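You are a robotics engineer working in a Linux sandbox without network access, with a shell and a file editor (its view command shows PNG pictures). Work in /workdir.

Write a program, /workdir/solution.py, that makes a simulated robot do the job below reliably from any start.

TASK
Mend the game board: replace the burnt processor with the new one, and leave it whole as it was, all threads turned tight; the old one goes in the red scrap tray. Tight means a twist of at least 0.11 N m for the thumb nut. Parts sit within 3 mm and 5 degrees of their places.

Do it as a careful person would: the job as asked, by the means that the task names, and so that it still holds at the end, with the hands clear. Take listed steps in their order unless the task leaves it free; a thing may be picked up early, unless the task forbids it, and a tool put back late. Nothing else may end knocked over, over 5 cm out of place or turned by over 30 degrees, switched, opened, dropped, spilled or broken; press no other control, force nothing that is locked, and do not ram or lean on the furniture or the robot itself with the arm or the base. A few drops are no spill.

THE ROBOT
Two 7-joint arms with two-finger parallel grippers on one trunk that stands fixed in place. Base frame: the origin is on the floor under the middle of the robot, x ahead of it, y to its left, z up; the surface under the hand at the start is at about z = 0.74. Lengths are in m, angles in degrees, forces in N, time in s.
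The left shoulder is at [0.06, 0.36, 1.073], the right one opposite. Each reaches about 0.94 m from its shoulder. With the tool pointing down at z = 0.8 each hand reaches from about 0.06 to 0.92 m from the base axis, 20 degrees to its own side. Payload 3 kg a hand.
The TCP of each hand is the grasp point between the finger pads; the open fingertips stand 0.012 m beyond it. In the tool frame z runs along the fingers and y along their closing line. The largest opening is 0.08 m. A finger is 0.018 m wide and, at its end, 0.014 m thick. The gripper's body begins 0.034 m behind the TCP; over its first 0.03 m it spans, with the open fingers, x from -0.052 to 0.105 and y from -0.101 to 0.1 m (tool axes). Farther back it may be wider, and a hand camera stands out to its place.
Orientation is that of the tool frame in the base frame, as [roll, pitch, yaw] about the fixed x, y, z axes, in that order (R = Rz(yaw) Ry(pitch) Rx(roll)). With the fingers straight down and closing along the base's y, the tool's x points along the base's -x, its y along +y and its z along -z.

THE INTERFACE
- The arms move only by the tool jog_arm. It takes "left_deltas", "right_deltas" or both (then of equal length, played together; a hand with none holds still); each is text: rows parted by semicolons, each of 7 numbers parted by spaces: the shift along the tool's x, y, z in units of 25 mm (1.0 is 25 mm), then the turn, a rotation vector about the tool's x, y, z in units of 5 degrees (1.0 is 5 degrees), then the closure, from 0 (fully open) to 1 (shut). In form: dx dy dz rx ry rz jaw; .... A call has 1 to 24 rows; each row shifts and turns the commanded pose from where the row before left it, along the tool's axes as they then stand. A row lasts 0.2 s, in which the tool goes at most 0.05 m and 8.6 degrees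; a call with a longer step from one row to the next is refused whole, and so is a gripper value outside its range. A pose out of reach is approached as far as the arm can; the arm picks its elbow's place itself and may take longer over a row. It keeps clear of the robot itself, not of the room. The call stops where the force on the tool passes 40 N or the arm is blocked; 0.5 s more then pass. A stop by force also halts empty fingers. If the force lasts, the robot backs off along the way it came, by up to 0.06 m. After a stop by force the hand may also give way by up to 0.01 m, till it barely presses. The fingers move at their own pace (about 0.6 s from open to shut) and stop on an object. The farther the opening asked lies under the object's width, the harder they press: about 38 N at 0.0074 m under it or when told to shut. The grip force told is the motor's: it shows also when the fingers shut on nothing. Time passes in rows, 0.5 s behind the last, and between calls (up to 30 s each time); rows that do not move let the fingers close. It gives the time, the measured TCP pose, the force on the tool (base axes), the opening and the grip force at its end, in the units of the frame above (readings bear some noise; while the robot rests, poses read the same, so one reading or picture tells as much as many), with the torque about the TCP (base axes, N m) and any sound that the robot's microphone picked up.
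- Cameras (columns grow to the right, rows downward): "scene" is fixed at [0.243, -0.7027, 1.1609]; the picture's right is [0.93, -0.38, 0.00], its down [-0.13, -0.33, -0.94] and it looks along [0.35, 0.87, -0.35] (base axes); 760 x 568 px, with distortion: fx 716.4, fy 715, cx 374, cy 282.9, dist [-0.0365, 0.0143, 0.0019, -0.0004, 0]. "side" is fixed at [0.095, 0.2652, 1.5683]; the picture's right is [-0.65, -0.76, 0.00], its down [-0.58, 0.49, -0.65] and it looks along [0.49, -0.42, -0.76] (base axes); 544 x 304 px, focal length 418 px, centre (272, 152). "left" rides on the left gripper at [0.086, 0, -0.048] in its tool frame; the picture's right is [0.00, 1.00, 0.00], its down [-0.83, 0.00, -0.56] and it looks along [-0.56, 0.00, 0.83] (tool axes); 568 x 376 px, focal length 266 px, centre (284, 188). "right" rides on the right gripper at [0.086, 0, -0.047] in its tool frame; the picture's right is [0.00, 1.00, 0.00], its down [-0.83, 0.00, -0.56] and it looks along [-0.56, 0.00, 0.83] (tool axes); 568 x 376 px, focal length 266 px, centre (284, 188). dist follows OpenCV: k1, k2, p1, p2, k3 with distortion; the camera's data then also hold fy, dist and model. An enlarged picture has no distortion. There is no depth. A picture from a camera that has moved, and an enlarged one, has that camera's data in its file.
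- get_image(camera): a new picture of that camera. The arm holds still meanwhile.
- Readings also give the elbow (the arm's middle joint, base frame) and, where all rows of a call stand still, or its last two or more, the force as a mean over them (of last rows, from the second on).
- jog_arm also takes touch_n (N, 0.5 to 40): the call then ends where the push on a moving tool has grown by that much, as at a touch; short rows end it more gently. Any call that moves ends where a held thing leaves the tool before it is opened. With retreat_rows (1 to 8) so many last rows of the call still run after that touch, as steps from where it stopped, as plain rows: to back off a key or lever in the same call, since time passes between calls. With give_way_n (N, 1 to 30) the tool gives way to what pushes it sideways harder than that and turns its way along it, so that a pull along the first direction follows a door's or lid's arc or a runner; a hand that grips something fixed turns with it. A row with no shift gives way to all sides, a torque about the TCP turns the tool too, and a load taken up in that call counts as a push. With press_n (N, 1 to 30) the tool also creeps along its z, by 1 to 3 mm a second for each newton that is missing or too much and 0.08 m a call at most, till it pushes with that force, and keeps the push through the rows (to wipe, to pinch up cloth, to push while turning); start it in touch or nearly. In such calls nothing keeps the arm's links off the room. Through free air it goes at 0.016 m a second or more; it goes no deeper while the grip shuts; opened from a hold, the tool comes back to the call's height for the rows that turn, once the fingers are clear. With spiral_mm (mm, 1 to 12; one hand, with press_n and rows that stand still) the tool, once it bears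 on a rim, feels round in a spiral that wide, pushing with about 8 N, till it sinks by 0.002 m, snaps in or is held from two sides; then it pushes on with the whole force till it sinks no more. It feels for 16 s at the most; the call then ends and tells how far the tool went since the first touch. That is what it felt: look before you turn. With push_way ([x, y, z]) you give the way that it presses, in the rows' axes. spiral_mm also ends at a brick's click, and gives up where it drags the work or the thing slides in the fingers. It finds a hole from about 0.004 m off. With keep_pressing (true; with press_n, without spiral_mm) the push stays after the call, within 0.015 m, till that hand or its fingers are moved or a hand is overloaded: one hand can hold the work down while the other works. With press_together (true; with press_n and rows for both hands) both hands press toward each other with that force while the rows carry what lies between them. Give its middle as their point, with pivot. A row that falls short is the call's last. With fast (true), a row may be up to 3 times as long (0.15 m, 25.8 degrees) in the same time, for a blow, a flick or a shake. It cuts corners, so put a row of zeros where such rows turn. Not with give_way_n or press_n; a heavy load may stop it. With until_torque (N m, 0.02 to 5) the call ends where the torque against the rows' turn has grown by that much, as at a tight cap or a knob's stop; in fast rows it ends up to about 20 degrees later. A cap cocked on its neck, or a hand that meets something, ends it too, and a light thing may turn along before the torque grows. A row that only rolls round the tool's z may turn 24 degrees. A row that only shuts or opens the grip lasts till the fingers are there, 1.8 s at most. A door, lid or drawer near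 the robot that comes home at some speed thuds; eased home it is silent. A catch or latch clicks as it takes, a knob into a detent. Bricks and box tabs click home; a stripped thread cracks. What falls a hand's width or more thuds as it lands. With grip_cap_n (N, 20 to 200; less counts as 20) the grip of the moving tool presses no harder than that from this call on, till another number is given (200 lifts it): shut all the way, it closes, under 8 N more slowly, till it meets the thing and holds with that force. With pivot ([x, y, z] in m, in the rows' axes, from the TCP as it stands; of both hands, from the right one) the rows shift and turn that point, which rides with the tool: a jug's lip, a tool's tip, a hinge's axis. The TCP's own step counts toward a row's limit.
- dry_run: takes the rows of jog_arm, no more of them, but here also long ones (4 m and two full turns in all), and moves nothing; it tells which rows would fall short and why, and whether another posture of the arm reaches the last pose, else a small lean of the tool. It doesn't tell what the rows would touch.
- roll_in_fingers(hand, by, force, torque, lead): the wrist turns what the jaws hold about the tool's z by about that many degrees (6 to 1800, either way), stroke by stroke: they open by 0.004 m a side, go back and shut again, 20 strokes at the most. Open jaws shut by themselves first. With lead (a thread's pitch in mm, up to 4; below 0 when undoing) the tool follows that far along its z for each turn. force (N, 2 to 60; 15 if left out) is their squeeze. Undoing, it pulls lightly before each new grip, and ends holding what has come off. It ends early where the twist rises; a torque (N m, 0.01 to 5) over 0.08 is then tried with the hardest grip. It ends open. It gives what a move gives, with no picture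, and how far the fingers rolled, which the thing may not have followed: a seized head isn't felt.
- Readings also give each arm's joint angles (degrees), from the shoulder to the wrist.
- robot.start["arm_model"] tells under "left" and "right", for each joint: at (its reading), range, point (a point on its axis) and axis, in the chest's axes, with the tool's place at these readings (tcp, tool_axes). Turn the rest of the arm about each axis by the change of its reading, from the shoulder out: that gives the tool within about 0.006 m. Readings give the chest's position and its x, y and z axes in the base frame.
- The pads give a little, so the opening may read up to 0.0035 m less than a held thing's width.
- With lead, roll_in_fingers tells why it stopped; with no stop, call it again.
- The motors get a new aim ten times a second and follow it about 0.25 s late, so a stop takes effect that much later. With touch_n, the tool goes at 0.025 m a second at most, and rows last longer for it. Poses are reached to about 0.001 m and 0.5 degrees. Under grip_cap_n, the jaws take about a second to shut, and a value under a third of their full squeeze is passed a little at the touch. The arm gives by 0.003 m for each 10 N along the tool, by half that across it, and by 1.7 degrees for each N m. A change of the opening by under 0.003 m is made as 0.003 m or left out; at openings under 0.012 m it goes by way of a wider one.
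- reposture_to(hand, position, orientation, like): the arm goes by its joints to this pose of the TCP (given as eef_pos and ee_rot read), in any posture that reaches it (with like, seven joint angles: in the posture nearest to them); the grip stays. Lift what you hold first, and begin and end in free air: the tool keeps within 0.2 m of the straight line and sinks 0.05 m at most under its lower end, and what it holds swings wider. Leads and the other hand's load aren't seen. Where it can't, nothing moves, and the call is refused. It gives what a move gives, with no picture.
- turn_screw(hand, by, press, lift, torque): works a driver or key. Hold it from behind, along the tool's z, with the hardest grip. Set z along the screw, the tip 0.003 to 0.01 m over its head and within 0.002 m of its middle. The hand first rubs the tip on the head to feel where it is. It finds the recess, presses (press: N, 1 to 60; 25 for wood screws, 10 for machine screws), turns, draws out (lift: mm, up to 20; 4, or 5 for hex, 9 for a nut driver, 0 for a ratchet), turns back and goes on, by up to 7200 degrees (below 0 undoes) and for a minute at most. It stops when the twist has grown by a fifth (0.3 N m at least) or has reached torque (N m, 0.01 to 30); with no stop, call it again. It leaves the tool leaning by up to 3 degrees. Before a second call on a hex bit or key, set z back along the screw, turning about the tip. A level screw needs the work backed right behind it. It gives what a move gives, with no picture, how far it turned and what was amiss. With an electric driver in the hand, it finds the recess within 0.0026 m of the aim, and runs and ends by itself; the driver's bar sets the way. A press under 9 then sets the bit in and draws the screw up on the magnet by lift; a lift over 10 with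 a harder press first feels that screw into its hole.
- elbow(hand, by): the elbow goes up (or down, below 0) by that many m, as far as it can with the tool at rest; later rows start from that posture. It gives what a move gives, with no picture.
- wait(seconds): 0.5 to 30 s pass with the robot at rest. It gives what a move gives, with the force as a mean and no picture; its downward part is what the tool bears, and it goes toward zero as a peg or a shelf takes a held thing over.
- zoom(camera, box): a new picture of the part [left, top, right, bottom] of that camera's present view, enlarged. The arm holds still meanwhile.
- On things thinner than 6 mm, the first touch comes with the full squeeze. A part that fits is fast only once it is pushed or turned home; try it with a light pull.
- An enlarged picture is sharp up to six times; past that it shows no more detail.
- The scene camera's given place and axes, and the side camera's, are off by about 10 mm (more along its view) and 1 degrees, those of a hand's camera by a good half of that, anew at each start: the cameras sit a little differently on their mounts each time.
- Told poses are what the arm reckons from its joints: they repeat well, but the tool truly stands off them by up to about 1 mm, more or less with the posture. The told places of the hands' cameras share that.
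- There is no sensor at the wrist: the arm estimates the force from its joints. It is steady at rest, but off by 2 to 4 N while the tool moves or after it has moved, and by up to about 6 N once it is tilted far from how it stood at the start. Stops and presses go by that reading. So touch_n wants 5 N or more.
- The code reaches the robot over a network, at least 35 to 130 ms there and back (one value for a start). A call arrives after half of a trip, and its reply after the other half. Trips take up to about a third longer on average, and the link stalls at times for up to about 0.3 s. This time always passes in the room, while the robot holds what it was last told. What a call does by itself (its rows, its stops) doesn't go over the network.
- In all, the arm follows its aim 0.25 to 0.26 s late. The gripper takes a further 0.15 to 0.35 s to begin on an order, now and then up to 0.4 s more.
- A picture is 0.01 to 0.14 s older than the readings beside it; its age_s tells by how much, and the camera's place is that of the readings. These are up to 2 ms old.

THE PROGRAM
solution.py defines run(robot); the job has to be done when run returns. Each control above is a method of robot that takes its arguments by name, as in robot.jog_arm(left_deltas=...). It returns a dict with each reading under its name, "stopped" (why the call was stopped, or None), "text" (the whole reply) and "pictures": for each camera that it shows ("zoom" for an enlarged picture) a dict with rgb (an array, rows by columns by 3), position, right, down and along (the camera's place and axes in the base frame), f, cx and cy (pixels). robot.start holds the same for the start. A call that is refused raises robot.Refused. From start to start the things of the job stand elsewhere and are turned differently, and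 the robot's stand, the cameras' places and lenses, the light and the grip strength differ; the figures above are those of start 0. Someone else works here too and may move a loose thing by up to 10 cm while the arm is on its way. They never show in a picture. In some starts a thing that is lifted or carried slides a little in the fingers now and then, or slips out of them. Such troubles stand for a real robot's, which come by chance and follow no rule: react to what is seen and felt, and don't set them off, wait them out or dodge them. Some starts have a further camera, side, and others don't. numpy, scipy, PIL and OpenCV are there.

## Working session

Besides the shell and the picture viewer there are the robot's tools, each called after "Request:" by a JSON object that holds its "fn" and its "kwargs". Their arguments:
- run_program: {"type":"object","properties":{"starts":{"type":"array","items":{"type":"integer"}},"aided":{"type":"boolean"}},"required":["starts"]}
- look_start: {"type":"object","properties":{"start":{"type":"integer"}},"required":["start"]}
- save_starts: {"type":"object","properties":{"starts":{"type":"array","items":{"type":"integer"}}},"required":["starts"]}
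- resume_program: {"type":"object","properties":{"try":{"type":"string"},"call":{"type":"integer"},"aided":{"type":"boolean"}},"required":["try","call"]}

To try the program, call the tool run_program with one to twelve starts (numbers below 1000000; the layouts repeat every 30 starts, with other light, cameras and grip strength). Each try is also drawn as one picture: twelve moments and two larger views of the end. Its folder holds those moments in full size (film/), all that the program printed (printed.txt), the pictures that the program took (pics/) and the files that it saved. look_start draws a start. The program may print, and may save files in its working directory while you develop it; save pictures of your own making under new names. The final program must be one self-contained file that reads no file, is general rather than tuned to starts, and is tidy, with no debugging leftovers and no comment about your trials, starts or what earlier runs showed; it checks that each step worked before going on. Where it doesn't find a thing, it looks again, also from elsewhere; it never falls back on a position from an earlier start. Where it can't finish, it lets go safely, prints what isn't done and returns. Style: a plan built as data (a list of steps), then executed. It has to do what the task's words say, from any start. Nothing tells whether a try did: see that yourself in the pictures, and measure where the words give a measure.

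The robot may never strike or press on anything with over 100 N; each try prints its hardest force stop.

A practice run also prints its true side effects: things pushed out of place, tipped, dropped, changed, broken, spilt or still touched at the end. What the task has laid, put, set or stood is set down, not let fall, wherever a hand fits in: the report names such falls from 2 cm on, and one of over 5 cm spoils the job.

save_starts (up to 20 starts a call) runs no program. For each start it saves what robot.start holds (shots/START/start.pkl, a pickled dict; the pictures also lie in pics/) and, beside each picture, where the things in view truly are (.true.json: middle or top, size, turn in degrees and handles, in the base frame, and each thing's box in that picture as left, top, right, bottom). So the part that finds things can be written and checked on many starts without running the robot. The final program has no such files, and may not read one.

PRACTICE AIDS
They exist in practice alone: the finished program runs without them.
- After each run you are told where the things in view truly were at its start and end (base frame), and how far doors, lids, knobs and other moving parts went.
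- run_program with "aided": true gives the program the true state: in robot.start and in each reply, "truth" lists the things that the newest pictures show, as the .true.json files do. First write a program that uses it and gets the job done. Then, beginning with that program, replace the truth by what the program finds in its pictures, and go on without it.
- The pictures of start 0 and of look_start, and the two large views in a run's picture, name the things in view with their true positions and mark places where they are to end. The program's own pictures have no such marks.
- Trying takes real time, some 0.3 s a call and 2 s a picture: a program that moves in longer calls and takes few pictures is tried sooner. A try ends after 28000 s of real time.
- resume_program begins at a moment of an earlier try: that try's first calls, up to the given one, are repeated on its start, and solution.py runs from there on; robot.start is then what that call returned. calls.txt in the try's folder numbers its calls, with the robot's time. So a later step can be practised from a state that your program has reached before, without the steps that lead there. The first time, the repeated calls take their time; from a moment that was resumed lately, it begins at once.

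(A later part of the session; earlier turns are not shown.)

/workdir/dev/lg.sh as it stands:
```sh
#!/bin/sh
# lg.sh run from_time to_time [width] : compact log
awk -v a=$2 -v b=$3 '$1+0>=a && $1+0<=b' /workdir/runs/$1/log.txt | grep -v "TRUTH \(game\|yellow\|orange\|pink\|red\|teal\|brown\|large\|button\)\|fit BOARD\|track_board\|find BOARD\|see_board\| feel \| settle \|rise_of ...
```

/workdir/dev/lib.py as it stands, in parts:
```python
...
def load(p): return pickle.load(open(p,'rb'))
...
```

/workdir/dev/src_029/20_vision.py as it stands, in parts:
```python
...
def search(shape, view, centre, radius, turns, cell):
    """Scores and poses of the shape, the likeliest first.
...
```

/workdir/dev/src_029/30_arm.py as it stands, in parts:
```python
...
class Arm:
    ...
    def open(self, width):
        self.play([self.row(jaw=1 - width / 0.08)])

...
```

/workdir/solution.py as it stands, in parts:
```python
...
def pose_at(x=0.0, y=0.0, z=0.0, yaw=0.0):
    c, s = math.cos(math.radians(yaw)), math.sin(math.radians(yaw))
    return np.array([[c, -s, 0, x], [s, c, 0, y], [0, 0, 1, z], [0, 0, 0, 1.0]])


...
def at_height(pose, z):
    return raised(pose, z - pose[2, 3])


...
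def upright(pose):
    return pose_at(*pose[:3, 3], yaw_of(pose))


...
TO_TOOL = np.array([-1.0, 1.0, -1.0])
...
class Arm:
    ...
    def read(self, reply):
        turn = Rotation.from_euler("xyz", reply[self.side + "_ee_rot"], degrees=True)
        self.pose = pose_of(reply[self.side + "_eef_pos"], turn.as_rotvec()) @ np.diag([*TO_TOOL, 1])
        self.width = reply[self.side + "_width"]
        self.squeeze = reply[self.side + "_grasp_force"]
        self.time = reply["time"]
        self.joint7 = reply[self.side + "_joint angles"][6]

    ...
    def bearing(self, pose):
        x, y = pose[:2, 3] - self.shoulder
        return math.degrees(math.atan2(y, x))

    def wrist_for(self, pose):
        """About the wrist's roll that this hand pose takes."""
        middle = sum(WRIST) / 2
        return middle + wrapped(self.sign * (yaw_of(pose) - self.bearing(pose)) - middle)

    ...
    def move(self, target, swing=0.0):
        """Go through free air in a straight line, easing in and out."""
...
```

```bash
cd /workdir; dev/lg.sh 033_start182 270 330 260; cat runs/033_start182/printed.txt
```

```text
 271.8  140  . l n7  -> [504.7, 128.0, 875.3] w64.0 g0 F[-0.1, 0.5, -1.3] j7 38 
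 271.8  140  POSTURE [88.1, 22.8, -58.5, 135.4, 33.7, 37.2, 38.2]
 272.6  141  . l n1  -> [504.8, 128.2, 875.4] w64.0 g0 F[-0.2, 0.8, -1.5] j7 38 
 272.6  141  POSTURE [88.2, 22.7, -58.5, 135.5, 33.7, 37.1, 38.1]
 272.6  142  spot_board view142 [0.505 0.128] 0.1300
 272.6  142  spot_board => (505.0 128.3 740.0 y34.5 t0.1)
 272.6  142  board (505.0 128.3 740.0 y34.5 t0.0)
 272.6  142  examine left view142 <fan seat> (505.0 128.3 785.0 y34.5 t0.0) 
 272.6  143  fit FAN [view143] (505.0 128.3 785.0 y34.5 t0.0) => (504.9 128.5 784.8 y34.8 t0.3) 0.97
 272.6  143  examine => (504.9 128.5 784.8 y34.8 t0.3)
 272.6  143  see_seated => True
 272.6  143  located <fan seat> (504.9 128.5 785.0 y34.8 t0.0)
 272.6  143  pick left <fan seat> mat
 272.6  143  plan_grasp left <fan seat> mat
 272.6  143  plan_grasp => [(504.9 128.5 801.0 y34.8 t0.0) 0.0640]
 274.0  144  . l n2  -> [504.7, 128.6, 839.7] w64.0 g0 F[-0.5, 1.4, -1.0] j7 34 
 274.0  144  POSTURE [82.2, 27.3, -51.2, 134.6, 40.1, 34.2, 34.3]
 276.4  145  . l n9 {t6} -> [504.0, 128.5, 801.5] w64.0 g0 F[0.5, 0.8, 0.1] j7 29 
 277.1  146  . l n1  -> [504.1, 128.6, 800.4] w64.0 g0 F[0.4, 0.8, -0.2] j7 29 
 277.9  147  . l n1  -> [505.0, 128.4, 800.6] w64.0 g0 F[0.0, 0.2, -0.8] j7 29 
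 277.9  147  settled [ 0.07 -0.06 -0.4 ] yaw 0.12 tilt 0.30
 279.4  148  . l n1 cap -> [505.1, 128.3, 800.6] w49.3 g25 F[0.3, 0.1, -0.9] j7 29 
 279.4  148  lift left <fan seat> (-0.0 -0.0 -15.6 y0.0 t0.0)
 282.0  149  . l n10 {t9} -> [505.1, 128.7, 842.6] w49.3 g25 F[1.4, 0.1, -1.8] j7 34 
 282.0  149  POSTURE [82.7, 27.1, -51.9, 134.7, 39.7, 34.6, 34.5]
 282.0  149  hold (-0.0 -0.0 -15.6 y0.0 t0.0)
 282.0  149  park left <fan hand>
 282.0  149  free_spot <fan hand> 0.0700 => (404.9 268.2 740.0 y34.5 t0.0) cpu0.0
 282.0  149  set_down left <fan hand> (404.9 268.2 740.0 y34.5 t0.0) mat 0.0000
 282.0  149  leaflet_foot (404.9 268.2 755.6 y-145.5 t0.0)
 282.0  149  leaflet_foot => (615.0 128.3 740.0 y0.0 t0.0)
 282.0  149  choose left <fan hand> [[1.0000 (404.9 268.2 755.6 y-145.5 t0.0) 0.0640] [0.8333 (404.9 268.2 755 => [(404.9 268.2 755.6 y34.5 t0.0) 0.0640] cpu0.0
 284.7  150  . l n11  -> [405.3, 268.0, 842.3] w49.3 g24 F[1.1, 0.6, -0.8] j7 30 
 284.7  150  POSTURE [114.6, 9.1, -92.7, 162.7, 27.0, 19.8, 30.5]
 286.4  151  . l n5  -> [404.7, 268.0, 774.0] w49.3 g24 F[1.7, 1.5, 0.1] j7 7 
 288.3  152  . l n7 {t6} -> [404.9, 267.7, 756.3] w49.3 g24 F[1.3, 0.4, -0.8] j7 0 
 288.3  152  release left <fan hand> mat
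 289.3  153  . l n1  -> [404.9, 267.7, 756.3] w64.3 g0 F[1.3, 0.4, -0.5] j7 0 
 291.0  154  . l n3  -> [404.4, 267.7, 839.6] w64.3 g0 F[1.9, 0.9, -0.8] j7 42 
 291.0  154  POSTURE [120.3, 3.2, -102.5, 163.9, 11.1, 16.8, 41.5]
 291.0  154  locate left <fan mat>
 291.0  154  see_standing left <fan mat>
 292.9  155  . l n7  -> [404.6, 267.9, 844.2] w64.3 g0 F[0.7, 0.8, -2.0] j7 5 
 292.9  155  POSTURE [127.5, 4.7, -108.9, 163.7, 14.4, 18.3, 4.8]
 293.7  156  . l n1  -> [404.6, 268.0, 844.1] w64.3 g0 F[0.8, 1.0, -2.3] j7 5 
 293.7  156  POSTURE [127.5, 4.7, -108.9, 163.7, 14.4, 18.3, 4.9]
 293.7  157  TRUTH cooling fan1 [406, 269, 747] yaw 34 tilt 0
 293.7  157  spot left view157 <fan mat> 0.7400
 293.7  157  find FAN view157 [0.405 0.268] 0.1300 0.7400 => [[(404.8 267.9 740.0 y34.5 t0.0) 0.9765]] cpu0.2
 293.7  157  examine left view157 <fan mat> (404.8 267.9 740.0 y34.5 t0.0) 
 293.7  158  fit FAN [view158] (404.8 267.9 740.0 y34.5 t0.0) => (404.8 267.9 739.9 y34.5 t0.1) 0.99
 293.7  158  examine => (404.8 267.9 739.9 y34.5 t0.1)
 293.7  158  spot => (404.8 267.9 739.9 y34.5 t0.0)
 293.7  158  see_standing => True
 293.7  158  located <fan mat> (404.8 267.9 739.9 y34.5 t0.0)
 293.7  158 bring heat sink mat
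 293.7  158  locate left <heat sink seat>
 293.7  158  see_seated left <heat sink seat>
 296.1  159  . l n7  -> [505.0, 128.0, 874.3] w64.3 g0 F[0.5, 1.0, -1.2] j7 85 
 296.1  159  POSTURE [147.8, -22.4, -122.4, 135.5, -32.5, 36.8, 84.8]
 296.9  160  . l n1  -> [504.9, 128.2, 874.3] w64.3 g0 F[0.3, 0.9, -1.0] j7 85 
 296.9  160  POSTURE [147.7, -22.4, -122.4, 135.5, -32.4, 36.7, 84.7]
 296.9  161  spot_board view161 [0.505 0.128] 0.1300
 296.9  161  spot_board => (504.6 127.9 739.5 y34.5 t0.1)
 296.9  161  board (504.6 127.9 739.5 y34.5 t0.0)
 296.9  161  examine left view161 <heat sink seat> (504.6 127.9 764.5 y34.5 t0.0) 
 296.9  162  fit SINK [view162] (504.6 127.9 764.5 y34.5 t0.0) => (505.0 128.3 763.9 y34.7 t0.4) 0.97
 296.9  162  examine => (505.0 128.3 763.9 y34.7 t0.4)
 296.9  162  see_seated => True
 296.9  162  located <heat sink seat> (505.0 128.3 764.5 y34.7 t0.0)
 296.9  162  pick left <heat sink seat> mat
 296.9  162  plan_grasp left <heat sink seat> mat
 296.9  162  plan_grasp => [(505.0 128.3 784.0 y34.7 t0.0) 0.0640]
 298.2  163  . l n2  -> [504.7, 127.5, 839.8] w64.3 g0 F[1.6, 0.8, 0.6] j7 91 
 298.2  163  POSTURE [150.7, -28.9, -126.7, 134.3, -42.2, 35.2, 91.3]
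 301.3  164  . l n12 {t6} -> [505.0, 128.1, 784.1] w64.3 g0 F[-0.1, 1.3, -0.1] j7 101 
 301.3  164  POSTURE [153.1, -39.6, -131.3, 131.0, -57.2, 34.7, 100.7]
 302.0  165  . l n1  -> [505.0, 128.1, 783.0] w64.3 g0 F[0.1, 1.4, -0.4] j7 101 
 302.0  165  POSTURE [153.2, -39.7, -131.4, 130.9, -57.3, 34.6, 100.8]
 302.8  166  . l n1  -> [505.0, 128.2, 783.1] w64.3 g0 F[-0.1, 1.3, -0.3] j7 101 
 302.8  166  POSTURE [153.2, -39.7, -131.4, 130.9, -57.3, 34.6, 100.8]
 303.6  167  . l n1  -> [505.1, 128.1, 784.3] w64.3 g0 F[-0.1, 1.5, -1.1] j7 101 
 303.6  167  POSTURE [153.1, -39.6, -131.3, 131.0, -57.2, 34.7, 100.7]
 303.6  167  settled [ 0.12 -0.17  0.3 ] yaw -0.31 tilt 0.14
 305.3  168  . l n1 cap -> [505.1, 128.1, 784.3] w49.6 g25 F[0.1, 1.1, -1.1] j7 101 
 305.3  168  POSTURE [153.1, -39.5, -131.3, 131.0, -57.1, 34.6, 101.2]
 305.3  168  lift left <heat sink seat> (-0.0 -0.0 -19.8 y-0.0 t0.0)
 308.7  169  . l n14 {t9} -> [505.2, 128.3, 845.7] w49.6 g26 F[1.1, 1.2, -3.4] j7 95 
 308.7  169  POSTURE [144.2, -32.7, -120.0, 133.7, -47.9, 39.1, 95.3]
 308.7  169  hold (-0.0 -0.0 -19.8 y-0.0 t0.0)
 308.7  169  park left <heat sink hand>
 308.7  169  free_spot <heat sink hand> 0.0700 => (464.9 -81.8 740.0 y34.5 t0.0) cpu0.0
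 308.7  169  set_down left <heat sink hand> (464.9 -81.8 740.0 y34.5 t0.0) mat 0.0000
 308.7  169  leaflet_foot (464.9 -81.8 759.8 y-145.5 t0.0)
 308.7  169  leaflet_foot => (614.6 127.9 740.0 y0.0 t0.0)
 308.7  169  choose left <heat sink hand> [[1.0000 (464.9 -81.8 759.8 y-145.5 t0.0) 0.0640] [0.8333 (464.9 -81 => [(464.9 -81.8 759.8 y34.5 t0.0) 0.0640] cpu0.0
 311.6  170  . l n14  -> [468.7, -64.3, 848.1] w49.6 g25 F[1.9, 1.8, -1.9] j7 119 
 311.6  170  POSTURE [163.6, -57.8, -111.3, 114.0, -65.4, 60.0, 118.8]
 311.6  170  !! set_down Trouble a pose is out of the left arm's reach
 311.6  170  !! park Trouble a pose is out of the left arm's reach
 311.6  170 !! bring Trouble a pose is out of the left arm's reach
 311.6  170 recover 
 311.6  170  park left <heat sink hand>
 311.6  170  free_spot <heat sink hand> 0.0700 => (464.9 -81.8 740.0 y34.5 t0.0) cpu0.0
 311.6  170  set_down left <heat sink hand> (464.9 -81.8 740.0 y34.5 t0.0) mat 0.0000
 311.6  170  leaflet_foot (464.9 -81.8 759.8 y-145.5 t0.0)
 311.6  170  leaflet_foot => (614.6 127.9 740.0 y0.0 t0.0)
 311.6  170  choose left <heat sink hand> [[1.0000 (464.9 -81.8 759.8 y-145.5 t0.0) 0.0640] [0.8333 (464.9 -81 => [(464.9 -81.8 759.8 y34.5 t0.0) 0.0640] cpu0.0
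 312.4  171  . l n2  -> [468.2, -66.2, 847.8] w49.6 g25 F[1.5, 2.1, -1.6] j7 118 
 312.4  171  POSTURE [163.8, -58.2, -111.3, 113.7, -65.1, 59.9, 118.5]
 312.4  171  !! set_down Trouble a pose is out of the left arm's reach
 312.4  171  !! park Trouble a pose is out of the left arm's reach
 312.4  171 !! recover Trouble a pose is out of the left arm's reach
 312.4  171 recover 
 312.4  171  park left <heat sink hand>
 312.4  171  free_spot <heat sink hand> 0.0700 => (464.9 -81.8 740.0 y34.5 t0.0) cpu0.0
 312.4  171  set_down left <heat sink hand> (464.9 -81.8 740.0 y34.5 t0.0) mat 0.0000
 312.4  171  leaflet_foot (464.9 -81.8 759.8 y-145.5 t0.0)
 312.4  171  leaflet_foot => (614.6 127.9 740.0 y0.0 t0.0)
 312.4  171  choose left <heat sink hand> [[1.0000 (464.9 -81.8 759.8 y-145.5 t0.0) 0.0640] [0.8333 (464.9 -81 => [(464.9 -81.8 759.8 y34.5 t0.0) 0.0640] cpu0.0
 313.1  172  . l n2  -> [468.5, -68.1, 848.3] w49.6 g25 F[1.4, 2.1, -2.0] j7 119 
 313.1  172  POSTURE [163.5, -59.6, -110.3, 113.3, -66.3, 61.2, 119.0]
 313.1  172  !! set_down Trouble a pose is out of the left arm's reach
 313.1  172  !! park Trouble a pose is out of the left arm's reach
 313.1  172 !! recover Trouble a pose is out of the left arm's reach
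 313.1  172 recover 
 313.1  172  park left <heat sink hand>
 313.1  172  free_spot <heat sink hand> 0.0700 => (464.9 -81.8 740.0 y34.5 t0.0) cpu0.0
 313.1  172  set_down left <heat sink hand> (464.9 -81.8 740.0 y34.5 t0.0) mat 0.0000
 313.1  172  leaflet_foot (464.9 -81.8 759.8 y-145.5 t0.0)
 313.1  172  leaflet_foot => (614.6 127.9 740.0 y0.0 t0.0)
 313.1  172  choose left <heat sink hand> [[1.0000 (464.9 -81.8 759.8 y-145.5 t0.0) 0.0640] [0.8333 (464.9 -81 => [(464.9 -81.8 759.8 y34.5 t0.0) 0.0640] cpu0.0
 313.9  173  . l n1  -> [467.8, -69.4, 848.7] w49.6 g25 F[1.4, 2.3, -1.2] j7 119 
 313.9  173  POSTURE [163.9, -59.7, -110.3, 112.9, -66.0, 61.7, 118.6]
 313.9  173  !! set_down Trouble a pose is out of the left arm's reach
 313.9  173  !! park Trouble a pose is out of the left arm's reach
 313.9  173 !! recover Trouble a pose is out of the left arm's reach
 313.9  173 withdraw 
 315.5  174  . l n24 {t6} -> [468.6, -67.8, 833.2] w49.6 g25 F[1.0, 2.5, 0.2] j7 118 
 315.5  174  POSTURE [164.0, -61.8, -111.1, 112.5, -67.8, 61.3, 118.4]
 315.5  174 !! withdraw Trouble a pose is out of the left arm's reach
  trouble: a pose is out of the left arm's reach
  trouble: a pose is out of the left arm's reach
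  trouble: a pose is out of the left arm's reach
  trouble: a pose is out of the left arm's reach
  trouble: a pose is out of the left arm's reach
Not done: take off the heat sink; put the burnt processor in the scrap tray; put in the new processor; put on the heat sink; put on the fan; put on the fan guard; run the first nut down loosely, which keeps the cooler level; screw the second nut tight; screw the first nut tight; make sure that the second nut is still tight; probe; take the hands away
sim time 316, calls 174
```

```bash
cd /workdir
python3 - <<'EOF'
import pickle,glob,numpy as np
f=sorted(glob.glob('shots/*/start.pkl'))[0]
s=pickle.load(open(f,'rb'))
m=s['arm_model']
for side in ('left','right'):
    print(side)
    for k,v in m[side].items():
        if isinstance(v,list) and isinstance(v[0],dict):
            for j in v: print('  ',j)
        else: print(' ',k,v)
print([k for k in s])
EOF
grep -n "POSTURE" -B6 -A3 dev/spy.py
```

```text
left
  at [11.84, 9.32, 6.67, 118.58, -1.36, 52.2, 19.28]
  range [[-164.0, 164.0], [-99.0, 99.0], [-164.0, 164.0], [6.0, 174.0], [-164.0, 164.0], [-33.0, 179.0], [-209.0, 119.0]]
  point [[0.06, 0.36, 0.0], [0.06, 0.36, 0.0], [0.1101, 0.3495, 0.3118], [0.1873, 0.3235, 0.2986], [0.522, 0.2087, 0.1282], [0.522, 0.2087, 0.1282], [0.605, 0.1796, 0.0211]]
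  axis [[0.0, 0.0, -1.0], [0.2051, 0.9787, 0.0], [-0.1585, 0.0332, -0.9868], [0.316, 0.9486, -0.0188], [-0.7456, 0.2605, 0.6133], [0.3298, 0.944, -0.0001], [0.0005, -0.0001, 1.0]]
  slides [False, False, False, False, False, False, False]
  tcp [0.605, 0.1797, -0.0789]
  tool_axes [[-1.0, -0.0004, 0.0005], [-0.0004, 1.0, 0.0001], [-0.0005, 0.0001, -1.0]]
right
  at [10.63, 1.22, 4.55, 122.89, -0.13, 55.87, 15.22]
  range [[-164.0, 164.0], [-99.0, 99.0], [-164.0, 164.0], [6.0, 174.0], [-164.0, 164.0], [-33.0, 179.0], [-209.0, 119.0]]
  point [[0.06, -0.36, 0.0], [0.06, -0.36, 0.0], [0.0666, -0.3588, 0.3159], [0.1462, -0.3372, 0.3142], [0.4977, -0.2416, 0.1672], [0.4977, -0.2416, 0.1672], [0.5826, -0.2184, 0.0602]]
  axis [[0.0, 0.0, 1.0], [-0.1845, 0.9828, 0.0], [0.0209, 0.0039, 0.9998], [-0.2618, 0.9651, 0.0017], [0.7989, 0.2177, -0.5607], [-0.263, 0.9648, -0.0001], [0.0005, 0.0, -1.0]]
  slides [False, False, False, False, False, False, False]
  tcp [0.5827, -0.2184, -0.0398]
  tool_axes [[-1.0, -0.0004, -0.0005], [-0.0004, 1.0, 0.0], [0.0005, 0.0, -1.0]]
['stopped', 'text', 'time', 'left_eef_pos', 'left_ee_rot', 'left_ft_force', 'left_moment', 'left_width', 'left_grasp_force', 'left_joint angles', 'left_elbow', 'right_eef_pos', 'right_ee_rot', 'right_ft_force', 'right_moment', 'right_width', 'right_grasp_force', 'right_joint angles', 'right_elbow', 'chest position', 'chest axes', 'pictures', 'arm_model']
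50-            else:
51-                rows = kw.get(side + "_deltas", "")
52-                opts = {k: v for k, v in kw.items() if not k.endswith("deltas")}
53-                _log("  . %s %s n%d %s -> %s w%.1f g%.0f F%s M%.2f j7 %.0f %s" % (name[:4], side[0], rows.count(";") + 1, opts or "",
54-                     np.round(np.array(r[side + "_eef_pos"]) * 1e3, 1).tolist(), r[side + "_width"] * 1e3, r[side + "_grasp_force"],
55-                     np.round(r[side + "_ft_force"], 1).tolist(), r[side + "_moment"][2], r[side + "_joint angles"][6], "STOP " + r["stopped"] if r["stopped"] else ""))
56:                if abs(r[side + "_joint angles"][2]) > 45: _log("    POSTURE", r[side + "_joint angles"])
57-                extra = [l for l in r["text"].split("\n") if l and not l.startswith(("left_", "right_", "time", "chest"))]
58-                if extra and (name != "jog_arm" or "sound" in r["text"].lower() or "reach" in r["text"] or "press_n" in kw or "heard" in r["text"]): _log("    text:", " | ".join(extra)[:400])
59-            return r
```

```bash
cd /workdir; python3 - <<'EOF'
import glob,re,numpy as np,json
for d in sorted(glob.glob('runs/0[23]*/log.txt')):
    P=[];side=None
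    for l in open(d):
        m=re.search(r' (?:\.|jog_arm|\S+) ([lr]) n\d+',l)
        if m: side=m.group(1)
        if 'POSTURE' in l:
            P.append((side,json.loads(l[l.index('['):])))
    if not P: continue
    out=[]
    for sd in 'lr':
        Q=np.array([p for s,p in P if s==sd])
        if len(Q): out.append('%s n%3d j1 %4.0f..%4.0f j2 %4.0f..%3.0f j3 %4.0f..%4.0f j5 %4.0f..%3.0f'%(sd,len(Q),Q[:,0].min(),Q[:,0].max(),Q[:,1].min(),Q[:,1].max(),Q[:,2].min(),Q[:,2].max(),Q[:,4].min(),Q[:,4].max()))
    print(d[5:-8],' | '.join(out))
EOF
grep POSTURE runs/033_start182/log.txt | awk 'NR%3==1' | head -40; grep -n "reposture\|elbow" dev/*.py | head
```

```text
027_start171 l n  2 j1    5..   5 j2   38.. 38 j3   54..  54 j5  -37..-37 | r n  6 j1  -43.. -39 j2   30.. 33 j3   61..  68 j5  -56..-49
027_start175 l n  2 j1    4..   4 j2   36.. 36 j3   50..  50 j5  -34..-34 | r n 74 j1 -120.. -28 j2  -62.. 42 j3   49.. 125 j5  -60.. 99
027_start180 l n172 j1 -124..  -8 j2  -60.. 49 j3   50.. 152 j5  -64.. 99 | r n190 j1 -129.. -16 j2  -60.. 41 j3   47.. 159 j5  -50.. 99
027_start181 r n253 j1 -138..  13 j2  -62.. 52 j3   45.. 156 j5  -64.. 99
027_start182 l n351 j1  -55.. 156 j2  -70.. 70 j3 -132..  82 j5  -75..104 | r n 63 j1   -4..  10 j2   31.. 66 j3   45..  67 j5  -64..-24
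027_start190 l n338 j1 -120.. -18 j2  -71.. 33 j3   45.. 155 j5  -43..100 | r n  5 j1   -5..   1 j2   30.. 43 j3   46..  52 j5  -42..-31
027_start191 r n300 j1 -134.. -17 j2  -57.. 49 j3   47.. 157 j5  -61.. 97
027_start201 l n  2 j1    6..   6 j2   38.. 38 j3   53..  53 j5  -36..-36 | r n  6 j1  -47.. -43 j2   35.. 38 j3   65..  71 j5  -62..-56
028_start105 l n507 j1  -18.. 146 j2    5.. 76 j3 -133..  47 j5  -47..100
028_start112 r n172 j1  -23.. 144 j2   19.. 61 j3 -119..  54 j5  -51..100
028_start118 l n293 j1 -136.. -26 j2  -64.. 44 j3   52.. 158 j5  -53.. 99
028_start141 l n  2 j1    4..   4 j2   41.. 41 j3   57..  57 j5  -40..-40 | r n 20 j1  -45.. 108 j2   16.. 33 j3  -77..  65 j5  -54.. 42
028_start175 l n  5 j1    3..   5 j2   38.. 47 j3   50..  53 j5  -49..-36 | r n328 j1 -118.. -26 j2  -65.. 43 j3   55.. 151 j5  -60.. 99
028_start182 l n191 j1 -135.. 141 j2  -52.. 50 j3 -111.. 163 j5  -65.. 98 | r n  2 j1    6..   6 j2   39.. 39 j3   48..  48 j5  -34..-34
030_start243 l n  2 j1  -11.. -11 j2   44.. 44 j3   45..  45 j5  -34..-34 | r n  2 j1    8..   8 j2   59.. 59 j3   46..  46 j5  -40..-40
030_start246 l n 27 j1  -18.. -11 j2   39.. 55 j3   45..  49 j5  -49..-34 | r n  2 j1   -7..  -7 j2   52.. 52 j3   56..  56 j5  -46..-46
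030_start254 l n  4 j1  -14.. -12 j2   28.. 35 j3   46..  50 j5  -40..-28 | r n  4 j1  -18..  -5 j2   36.. 41 j3   47..  63 j5  -44..-34
030_start259 l n  2 j1    4..   4 j2   55.. 55 j3   49..  49 j5  -41..-41 | r n  6 j1  -13.. -12 j2   47.. 53 j3   46..  47 j5  -45..-44
031_start246 l n  2 j1  -13.. -13 j2   39.. 39 j3   49..  49 j5  -34..-34
032_start246 l n 35 j1  -22.. -13 j2   39.. 53 j3   45..  54 j5  -55..-34
033_start105 l n 21 j1  -18.. -11 j2   49.. 56 j3   45..  48 j5  -47..-37
033_start182 l n 53 j1  -46.. 164 j2  -62.. 44 j3 -131..  70 j5  -68.. 43
033_start243 l n  5 j1  -19.. -10 j2   44.. 56 j3   45..  47 j5  -46..-34 | r n  2 j1    8..   8 j2   59.. 59 j3   46..  46 j5  -40..-40
033_start244 l n 12 j1  -22..  -8 j2   25.. 52 j3   46..  55 j5  -54..-24 | r n  4 j1  -18..  -6 j2   38.. 45 j3   48..  64 j5  -46..-37
033_start246 l n 21 j1  -18..  -9 j2   26.. 54 j3   45..  49 j5  -47..-34 | r n  2 j1   -7..  -7 j2   52.. 52 j3   56..  56 j5  -45..-45
033_start259 l n  2 j1    4..   5 j2   55.. 55 j3   50..  50 j5  -42..-42 | r n  6 j1  -13.. -12 j2   47.. 54 j3   46..  47 j5  -46..-44
  26.5   17         POSTURE [-27.8, 10.8, 56.1, 134.0, -13.7, 40.6, -175.0]
  40.7   28             POSTURE [-42.5, 42.0, 65.0, 136.7, -63.5, 42.7, -148.1]
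  54.4   31           POSTURE [-43.0, 43.0, 65.5, 136.6, -64.6, 43.3, -148.2]
  68.2   34               POSTURE [-46.3, 41.6, 69.7, 137.4, -61.6, 44.9, -149.3]
  78.0   41             POSTURE [-41.8, 40.7, 64.4, 137.0, -62.1, 41.5, -149.0]
  86.0   44           POSTURE [-42.4, 41.4, 65.0, 136.8, -62.6, 42.3, -149.4]
  99.9   47               POSTURE [-45.1, 39.9, 68.5, 137.5, -60.1, 43.5, -150.0]
 109.7   54             POSTURE [-40.5, 38.4, 63.1, 137.1, -59.2, 40.1, -150.5]
 234.7  111             POSTURE [79.5, 31.3, -50.7, 129.1, 41.4, 37.4, 90.7]
 260.8  131           POSTURE [97.7, -1.5, -56.3, 163.6, -3.3, 17.3, 78.9]
 269.6  137           POSTURE [109.1, -4.6, -70.2, 163.4, -14.1, 18.7, 52.1]
 274.0  144         POSTURE [82.2, 27.3, -51.2, 134.6, 40.1, 34.2, 34.3]
 291.0  154             POSTURE [120.3, 3.2, -102.5, 163.9, 11.1, 16.8, 41.5]
 296.1  159             POSTURE [147.8, -22.4, -122.4, 135.5, -32.5, 36.8, 84.8]
 301.3  164           POSTURE [153.1, -39.6, -131.3, 131.0, -57.2, 34.7, 100.7]
 303.6  167           POSTURE [153.1, -39.6, -131.3, 131.0, -57.2, 34.7, 100.7]
 311.6  170           POSTURE [163.6, -57.8, -111.3, 114.0, -65.4, 60.0, 118.8]
 313.9  173           POSTURE [163.9, -59.7, -110.3, 112.9, -66.0, 61.7, 118.6]
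dev/probe1.py:14:    print(s["right_eef_pos"], s["right_joint angles"], s["right_elbow"])
dev/x3.py:35:                r = robot.wait(seconds=0.5); _log("joints", r[arm.side + "_joint angles"], r[arm.side + "_elbow"])
dev/x3.py:54:                r = robot.wait(seconds=0.5); _log("joints", r[arm.side + "_joint angles"], r[arm.side + "_elbow"])
```

```bash
cd /workdir; cat src/25_boxes.py; sed -n '150,178p' runs/033_start182/calls.txt | cut -c1-140; cat dev/spy.py; cat build.sh; sed -n 1,20p dev/probe1.py
```

```text
# --------------------------------------------------------------------------
# Room for the hand.  A box is the matrix that maps the cube from -1 to 1 onto
# it.  The hand's frame is kept upright: in the identity the fingers point
# down and close along y, with the camera on the -x side.
# --------------------------------------------------------------------------

def boxes(*rows):
    """Boxes from rows of length, breadth, bottom, top, x and y, in millimetres."""
    return np.array([pose_at(x * MM, y * MM, (low + high) / 2 * MM)
                     @ np.diag([*np.array([dx, dy, high - low]) * MM / 2, 1])
                     for dx, dy, low, high, x, y in rows])


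BENCH_BOX = pose_at(z=TABLE_Z) @ boxes((4000, 4000, -500, 0, 0, 0))
LEAFLET_BOX = pitched(27) @ boxes((100, 600, 0, 330, 50, 0))
BOARD_BOXES = boxes((150, 230, 0, 14, 0, -20), (150, 3, 0, 17, 0, 94), (150, 3, 0, 17, 0, -134),
                    (38, 38, 0, 20, 0, 0), (82, 36, 0, 17, 9, -82), (9, 30, 0, 23, -48, -86),
                    (23, 9, 0, 25, -15, -116), (23, 9, 0, 25, 32, -116), (66, 15, 0, 16, 1, 64),
                    *[(4, 4, 0, 73, *stud) for stud in STUDS])
TRAY_BOXES = boxes((96, 100, 0, 4, 0, 0), (3, 100, 0, 16, -47, 0), (3, 100, 0, 16, 47, 0), (96, 3, 0, 16, 0, -49),
                   (96, 3, 0, 16, 0, 49), (6, 76, 0, 30, 49, 0))
PAD_BOX = boxes((22, 22, 0, 12, 0, 0))
BODY_BOXES = boxes((40, 202, 34, 55, 0, 0), (62, 202, 55, 105, 0, 0), (23, 90, 43, 80, 41.5, 0),
                   (37, 90, 42, 90, -93.5, 0), (50, 60, 55, 100, -55, 0), (90, 90, 105, 300, 0, 0))


def hand_boxes(shut, opening):
    """The hand, with all that its fingers sweep between two widths."""
    sweep = (opening - shut) / 2 / MM
    fingers = [(18, sweep + thick, low, high, 0, side * (shut / MM + sweep + thick) / 2)
               for thick, low, high in ((15, -12, -2), (20, -2, 10), (27, 10, 34)) for side in (-1, 1)]
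    return np.concatenate([boxes(*fingers), BODY_BOXES])


def gaps(first, second):
    """About how far each of the first boxes is from each of the second; below 0 they overlap."""
    first, second = np.broadcast_arrays(first[:, None, :3], second[None, :, :3])
    edges = np.concatenate([first[..., :3], second[..., :3]], -1).swapaxes(-1, -2)
    crossed = np.cross(edges[..., [0, 0, 0, 1, 1, 1, 2, 2, 2], :], edges[..., [3, 4, 5] * 3, :])
    axes = unit(np.concatenate([edges, crossed], -2))
    gap = np.abs(axes @ (first - second)[..., 3:])[..., 0] - np.abs(axes @ edges.swapaxes(-1, -2)).sum(-1)
    return np.where(np.linalg.norm(axes, axis=-1) > 0.99, gap, -1).max(-1)


def crowding(moving, standing):
    """A cost that grows as the moving boxes come nearer than 3 mm to the standing ones."""
    return 0.3 * (np.maximum(0, 3 - gaps(moving, standing).min(0) / MM) ** 2).sum()


def lowest(some_boxes):
    return (some_boxes[:, 2, 3] - np.abs(some_boxes[:, 2, :3]).sum(1)).min()
150 284.7 s jog_arm
151 286.4 s jog_arm
152 288.3 s jog_arm
153 289.3 s jog_arm
154 291.0 s jog_arm
155 292.9 s jog_arm
156 293.7 s jog_arm
157 293.8 s get_image
158 294.0 s zoom
159 296.1 s jog_arm
160 296.9 s jog_arm
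161 296.9 s get_image
162 297.3 s zoom
163 298.2 s jog_arm
164 301.3 s jog_arm
165 302.0 s jog_arm
166 302.8 s jog_arm
167 303.6 s jog_arm
168 305.3 s jog_arm
169 308.7 s jog_arm
170 311.6 s jog_arm
171 312.4 s jog_arm
172 313.1 s jog_arm
173 313.9 s jog_arm
174 315.5 s jog_arm


# ======================= development logging (not part of the final program)
import pickle as _pk, time as _tm, traceback as _tb
_L = open("log.txt", "w")
_S = dict(t=0.0, n=0, truth=None, views=[], depth=0)
def _log(*a):
    print("%6.1f %4d " % (_S["t"], _S["n"]) + "  " * _S["depth"] + " ".join(str(x) for x in a), file=_L, flush=True)
def _p(pose):
    if pose is None: return "None"
    return "(%.1f %.1f %.1f y%.1f t%.1f)" % (*(pose[:3, 3] * 1e3), yaw_of(pose), tilt_of(pose))
def _fmt(x):
    if isinstance(x, np.ndarray) and x.shape == (4, 4): return _p(x)
    if isinstance(x, Part): return "<%s %s>" % (x.name, x.place)
    if isinstance(x, Arm): return x.side
    if isinstance(x, View): return "view%d" % x.number
    if isinstance(x, Shape): return [k for k, v in globals().items() if v is x][0]
    if isinstance(x, (float, np.floating)): return "%.4f" % x
    if isinstance(x, (list, tuple)): return "[" + " ".join(_fmt(v) for v in x[:3]) + "]"
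    if isinstance(x, np.ndarray): return np.array2string(x, precision=3, suppress_small=True, threshold=8).replace("\n", "")
    return str(x)
class _Robot:
    def __init__(s, robot):
        s.robot, s.start, s.Refused = robot, robot.start, robot.Refused
        s.truth(robot.start)
    def truth(s, r):
        tr = r.get("truth")
        if not tr: return
        _S["truth"] = tr
        things = tr["things"] if isinstance(tr, dict) else tr
        seen = _S.setdefault("seen", {})
        k = {}
        for t in things:
            if "centre" not in t or "yaw" not in t: continue
            k[t["name"]] = k.get(t["name"], 0) + 1
            key = t["name"] + str(k[t["name"]])
            val = "%s yaw %.0f tilt %s" % ([round(v * 1e3) for v in t["centre"]], t["yaw"] + 90, t.get("tilt"))
            if seen.get(key) != val:
                seen[key] = val; _log("      TRUTH", key, val)
    def __getattr__(s, name):
        def call(**kw):
            _S["n"] += 1
            r = getattr(s.robot, name)(**kw)
            _S["t"] = r.get("time", _S["t"])
            side = "left" if "left_deltas" in kw or kw.get("hand") == "left" else "right"
            if name in ("get_image", "zoom"):
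                s.truth(r)
            elif name == "dry_run":
                _log("  . dry", r["text"][:150])
            else:
                rows = kw.get(side + "_deltas", "")
                opts = {k: v for k, v in kw.items() if not k.endswith("deltas")}
                _log("  . %s %s n%d %s -> %s w%.1f g%.0f F%s M%.2f j7 %.0f %s" % (name[:4], side[0], rows.count(";") + 1, opts or "",
                     np.round(np.array(r[side + "_eef_pos"]) * 1e3, 1).tolist(), r[side + "_width"] * 1e3, r[side + "_grasp_force"],
                     np.round(r[side + "_ft_force"], 1).tolist(), r[side + "_moment"][2], r[side + "_joint angles"][6], "STOP " + r["stopped"] if r["stopped"] else ""))
                if abs(r[side + "_joint angles"][2]) > 45: _log("    POSTURE", r[side + "_joint angles"])
                extra = [l for l in r["text"].split("\n") if l and not l.startswith(("left_", "right_", "time", "chest"))]
                if extra and (name != "jog_arm" or "sound" in r["text"].lower() or "reach" in r["text"] or "press_n" in kw or "heard" in r["text"]): _log("    text:", " | ".join(extra)[:400])
            return r
        return call
_vi = View.__init__
def _view_init(self, picture, tcp, offset, mount):
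    _vi(self, picture, tcp, offset, mount)
    self.number = _S["n"]
    _S["views"].append(dict(n=_S["n"], told=self.told, mount=mount, f=self.f, centre=self.centre, truth=_S["truth"], tcp=np.array(tcp)))
View.__init__ = _view_init
def _wrap(owner, name, quiet=False):
    f = getattr(owner, name) if owner else globals()[name]
    def g(*a, **k):
        args = " ".join(_fmt(x) for x in (a[1:] if owner else a))
        if not quiet: _log(name, args)
        _S["depth"] += 1; t0 = _tm.process_time()
        try:
            r = f(*a, **k)
        except Exception as e:
            _S["depth"] -= 1; _log("!!", name, type(e).__name__, e); raise
        _S["depth"] -= 1
        if quiet: _log(name, args[:90], "=>", _fmt(r), "cpu%.1f" % (_tm.process_time() - t0))
        elif r is not None: _log(name, "=>", _fmt(r))
        if name == "check_hold": _log("hold", _p(a[-1].hold), twist_of(a[-1].hold)[3:].round(3))
        if name == "locate": _log("located", _fmt(a[2]), _p(a[2].pose))
        if name in ("pick", "turn_over"): _log("hold", _p(a[2].hold))
        if name == "map_mat": _log("free", len(a[0].free[0]))
        if name == "track_board": _log("board", _p(a[0].board))
        if name == "calibrate": _log("board", _p(a[0].board), "mount", (twist_of(a[1].mount) * ([1e3] * 3 + [57.3] * 3)).round(2))
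        if name == "settle": _log("settled", ((a[0].pose - a[1])[:3, 3] * 1e3).round(2), "yaw %.2f tilt %.2f" % (wrapped(yaw_of(a[0].pose) - yaw_of(a[1])), tilt_of(a[0].pose)))
        return r
    if owner: setattr(owner, name, g)
    else: globals()[name] = g
    return f, g
_swap = {}
for _c in (Bench, Job):
  for _n, _f in list(vars(_c).items()):
    if callable(_f) and not _n.startswith("_") and _n not in ("survey", "use", "arm_for", "ready", "leads", "others", "standing", "goal", "suits", "tray", "arm_to_bring"):
        _a, _b = _wrap(_c, _n, _n in ("choose", "rise_of", "free_spot")); _swap[_a] = _b
PLAN = [(s[0], _swap.get(s[1], s[1]), *s[2:]) for s in PLAN]
for _n in ("settle", "feel"): _wrap(Arm, _n)
for _n in ("find", "tray_kind", "guesses", "agreed"): _wrap(None, _n, True)
_fit = fit
def fit(shape, pose, views, *a, **k):
    r = _fit(shape, pose, views, *a, **k)
    import sys
    if sys._getframe(1).f_code.co_name not in ("find", "<listcomp>", "evidence", "guesses", "agreed"):
        _log("fit", _fmt(shape), _fmt(views), _p(pose), "=>", _p(r[0]), "%.2f" % r[1])
    return r
_run = run
def run(robot):
    try:
        _run(_Robot(robot))
        print("sim time %.0f, calls %d" % (_S["t"], _S["n"]))
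    except Exception:
        _log(_tb.format_exc()); print(_tb.format_exc()[-600:])
    finally:
        _pk.dump(_S["views"], open("views.pkl", "wb"))
#!/bin/sh
# build.sh [dev]
cd /workdir
if [ "$1" = dev ]; then cat src/*.py dev/spy.py $2 > solution.py; else cat src/*.py > solution.py; fi
python3 -m py_compile solution.py && wc -l solution.py


def run(robot):
    class R:
        start = robot.start
        def __getattr__(s, name):
            def call(**kw):
                r = getattr(robot, name)(**kw)
                if name != "dry_run":
                    print(name, r["right_eef_pos"], r["right_ee_rot"], r["right_joint angles"], "|", " ".join(l for l in r["text"].split("\n") if not l.startswith(("left_", "right_", "time", "chest")))[:420])
                return r
            return call
    s = robot.start
    print(s["right_eef_pos"], s["right_joint angles"], s["right_elbow"])
    arm = Arm(R(), "right")
    for x in (0.26, 0.28, 0.30, 0.32, 0.34, 0.36, 0.38):
        out = []
        for z in (0.76, 0.80, 0.845, 0.87, 0.90, 0.95, 1.0, 1.04):
            t = robot.dry_run(right_deltas=as_text(arm.path_rows(arm.aim, pose_at(x, -0.36, z), [0.5, 1])))["text"]
            out.append("ok" if "every row is in reach" in t else "--")
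```

```bash
cd /workdir; ls runs/033_start182 runs/033_start182/film; python3 - <<'EOF'
import json,glob
seen={}
for f in glob.glob('shots/*/pics/*scene*.true.json')+glob.glob('shots/*/*scene*.true.json'):
    t=json.load(open(f))
    things=t if isinstance(t,list) else t.get('things',t)
    for th in things:
        n=th['name']; 
        top=(th.get('middle') or th.get('top'))
        z=top[2]+(th['size'][2]/2 if 'middle' in th else 0)
        seen.setdefault(n,[]).append((round(z,3),top[0],top[1]))
for n,v in seen.items():
    print(n,len(v),'top',min(a[0] for a in v),max(a[0] for a in v),'x',min(a[1] for a in v),max(a[1] for a in v),'y',min(a[2] for a in v),max(a[2] for a in v))
EOF
```

```text
runs/033_start182:
calls.txt
film
film.png
log.txt
pics
printed.txt
solution.py
views.pkl

runs/033_start182/film:
00_0s.png
01_20s.png
02_39s.png
03_61s.png
04_78s.png
05_99s.png
06_128s.png
07_155s.png
08_193s.png
09_232s.png
10_276s.png
11_315s.pngTraceback (most recent call last):
  File "<stdin>", line 9, in <module>
TypeError: 'NoneType' object is not subscriptable
```

```bash
cd /workdir; cat > dev/x_rep.py <<'EOF'


def run(robot):
    s = robot.start
    def show(tag, r):
        print(tag, "%.1f" % r["time"], r["left_eef_pos"], r["left_ee_rot"], r["left_joint angles"], r["left_width"], r["stopped"], "|",
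              " ".join(l for l in r["text"].split("\n") if not l.startswith(("left_", "right_", "time", "chest")))[:400])
    show("start", s)
    class R:
        start = dict(s, pictures={"left": dict(position=np.zeros(3), right=[1, 0, 0], down=[0, 1, 0], along=[0, 0, 1])})
        def __getattr__(_, name):
            def call(**kw):
                r = getattr(robot, name)(**kw)
                if name != "dry_run": show(name, r)
                return r
            return call
    arm = Arm(R(), "left")
    if arm.squeeze > 5: arm.jaw = 1.0
    try:
        arm.move(at_height(arm.aim, 1.0))
    except Trouble as e:
        print(e)
    high = at_height(upright(arm.aim), 1.0)
    like = [-arm.sign * arm.bearing(high), 9, 0, 119, 0, 52, arm.wrist_for(high)]
    turn = Rotation.from_matrix(high[:3, :3] * TO_TOOL).as_euler("xyz", degrees=True)
    print("like", np.round(like))
    try:
        arm.read(arm.robot.reposture_to(hand="left", position=high[:3, 3].tolist(), orientation=turn.tolist(), like=like))
    except robot.Refused as e:
        print("refused", e)
        return
    arm.aim = arm.pose
    arm.move(pose_at(0.465, -0.082, 0.85, 34.5))
    arm.move(pose_at(0.505, 0.128, 0.87, 34.5))
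EOF
cat src/*.py dev/x_rep.py > solution.py; grep -n "def camera_axes" -A4 src/*.py
```

```text
src/20_vision.py:18:def camera_axes(picture):
src/20_vision.py-19-    return Rotation.from_matrix(np.column_stack([picture[k] for k in ("right", "down", "along")]))
src/20_vision.py-20-
src/20_vision.py-21-
src/20_vision.py-22-class View:
```

Request:
{"fn": "resume_program", "kwargs": {"try": "033_start182", "call": 173}}

```text
start 182: the program ran to its end; ended at 323 s after 4 calls; force stops 0; side effects: game sink is still touched; picture: runs/034_start182/film.png
truly, at the start (base frame, m): game board middle [0.517, 0.113, 0.776], turned -56.0 degrees; heat sink middle [0.506, 0.129, 0.775], turned -56.0 degrees; cooling fan middle [0.506, 0.129, 0.792], turned -56.0 degrees; fan guard middle [0.506, 0.129, 0.803], turned -56.0 degrees; new processor middle [0.548, -0.216, 0.756], turned -111.0 degrees; thumb nut middle [0.478, 0.135, 0.811], turned -56.0 degrees; thumb nut middle [0.534, 0.124, 0.811], turned -56.0 degrees; burnt processor middle [0.506, 0.129, 0.761], turned -56.0 degrees; game scrap top [0.565, 0.336, 0.744], turned -100.0 degrees; red scrap tray middle [0.565, 0.336, 0.755], turned -100.0 degrees; pink spares tray middle [0.548, -0.216, 0.755], turned -111.0 degrees; yellow cloth middle [0.589, 0.537, 0.756], its own corners [[0.565, 0.605, 0.741], [0.514, 0.522, 0.741], [0.644, 0.417, 0.741], [0.684, 0.595, 0.741]], 34% lying open; game board leaflet middle [0.837, 0.139, 0.873], turned -86.0 degrees
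truly, at the end (base frame, m): game board middle [0.517, 0.113, 0.776], turned -56.0 degrees; heat sink middle [0.505, 0.128, 0.86], turned -56.0 degrees; cooling fan middle [0.406, 0.269, 0.747], turned -56.0 degrees; fan guard middle [0.326, 0.118, 0.743], turned -56.0 degrees; new processor middle [0.548, -0.216, 0.756], turned -111.0 degrees; thumb nut middle [0.366, 0.049, 0.745], turned -79.0 degrees; thumb nut middle [0.416, -0.012, 0.745], turned -79.0 degrees; burnt processor middle [0.506, 0.129, 0.761], turned -56.0 degrees; game scrap top [0.565, 0.336, 0.744], turned -100.0 degrees; orange t-shirt middle [0.599, -0.48, 0.77], its own corners (two of the hem, then the upper outer ends) [[0.521, -0.459, 0.742], [0.588, -0.509, 0.745], [0.586, -0.565, 0.741], [0.543, -0.391, 0.741]], the middle of its top edge [0.696, -0.505, 0.749], 18% lying open; red scrap tray middle [0.565, 0.336, 0.755], turned -100.0 degrees; game board leaflet middle [0.837, 0.139, 0.873], turned -86.0 degrees; pink spares tray middle [0.548, -0.216, 0.755], turned -111.0 degrees; yellow cloth middle [0.589, 0.537, 0.756], its own corners [[0.565, 0.605, 0.741], [0.514, 0.522, 0.741], [0.644, 0.417, 0.741], [0.684, 0.595, 0.741]], 34% lying open
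start 313.9 [0.4679, -0.0696, 0.8489] [179.8, -0.6, -146.4] [163.9, -59.7, -110.3, 112.9, -66.0, 61.7, 118.6] 0.0496 None | left hand out of reach, approached as far as the arm can: row 1 (row 1: joint 1, 7 at its end (1 is at the shoulder); short by 0.013 m and 1.0 degrees) left joints allow a turn about the tool's z of: [330.0, 0.0]
jog_arm 315.7 [0.468, -0.0695, 0.9996] [179.8, -0.6, -146.4] [156.8, -51.1, -94.8, 110.1, -53.2, 73.9, 113.4] 0.0496 None | left joints allow a turn about the tool's z of: [330.0, -10.0]
like [ 46.   9.   0. 119.   0.  52.  80.]
reposture_to 319.4 [0.4681, -0.0695, 0.9994] [179.9, 0.1, -146.4] [49.6, 11.8, -3.3, 114.1, 0.7, 54.1, 79.6] 0.0496 None | 
jog_arm 321.2 [0.4648, -0.0826, 0.8505] [179.9, 0.1, -145.4] [49.6, 27.0, -2.1, 116.5, 1.5, 36.6, 81.2] 0.0496 None | left joints allow a turn about the tool's z of: [330.0, -70.0]
jog_arm 323.3 [0.5046, 0.1277, 0.8701] [-179.9, 0.0, -145.5] [34.8, 12.1, -7.0, 137.3, 3.1, 30.6, 59.9] 0.0496 None | left joints allow a turn about the tool's z of: [280.0, -60.0]
```

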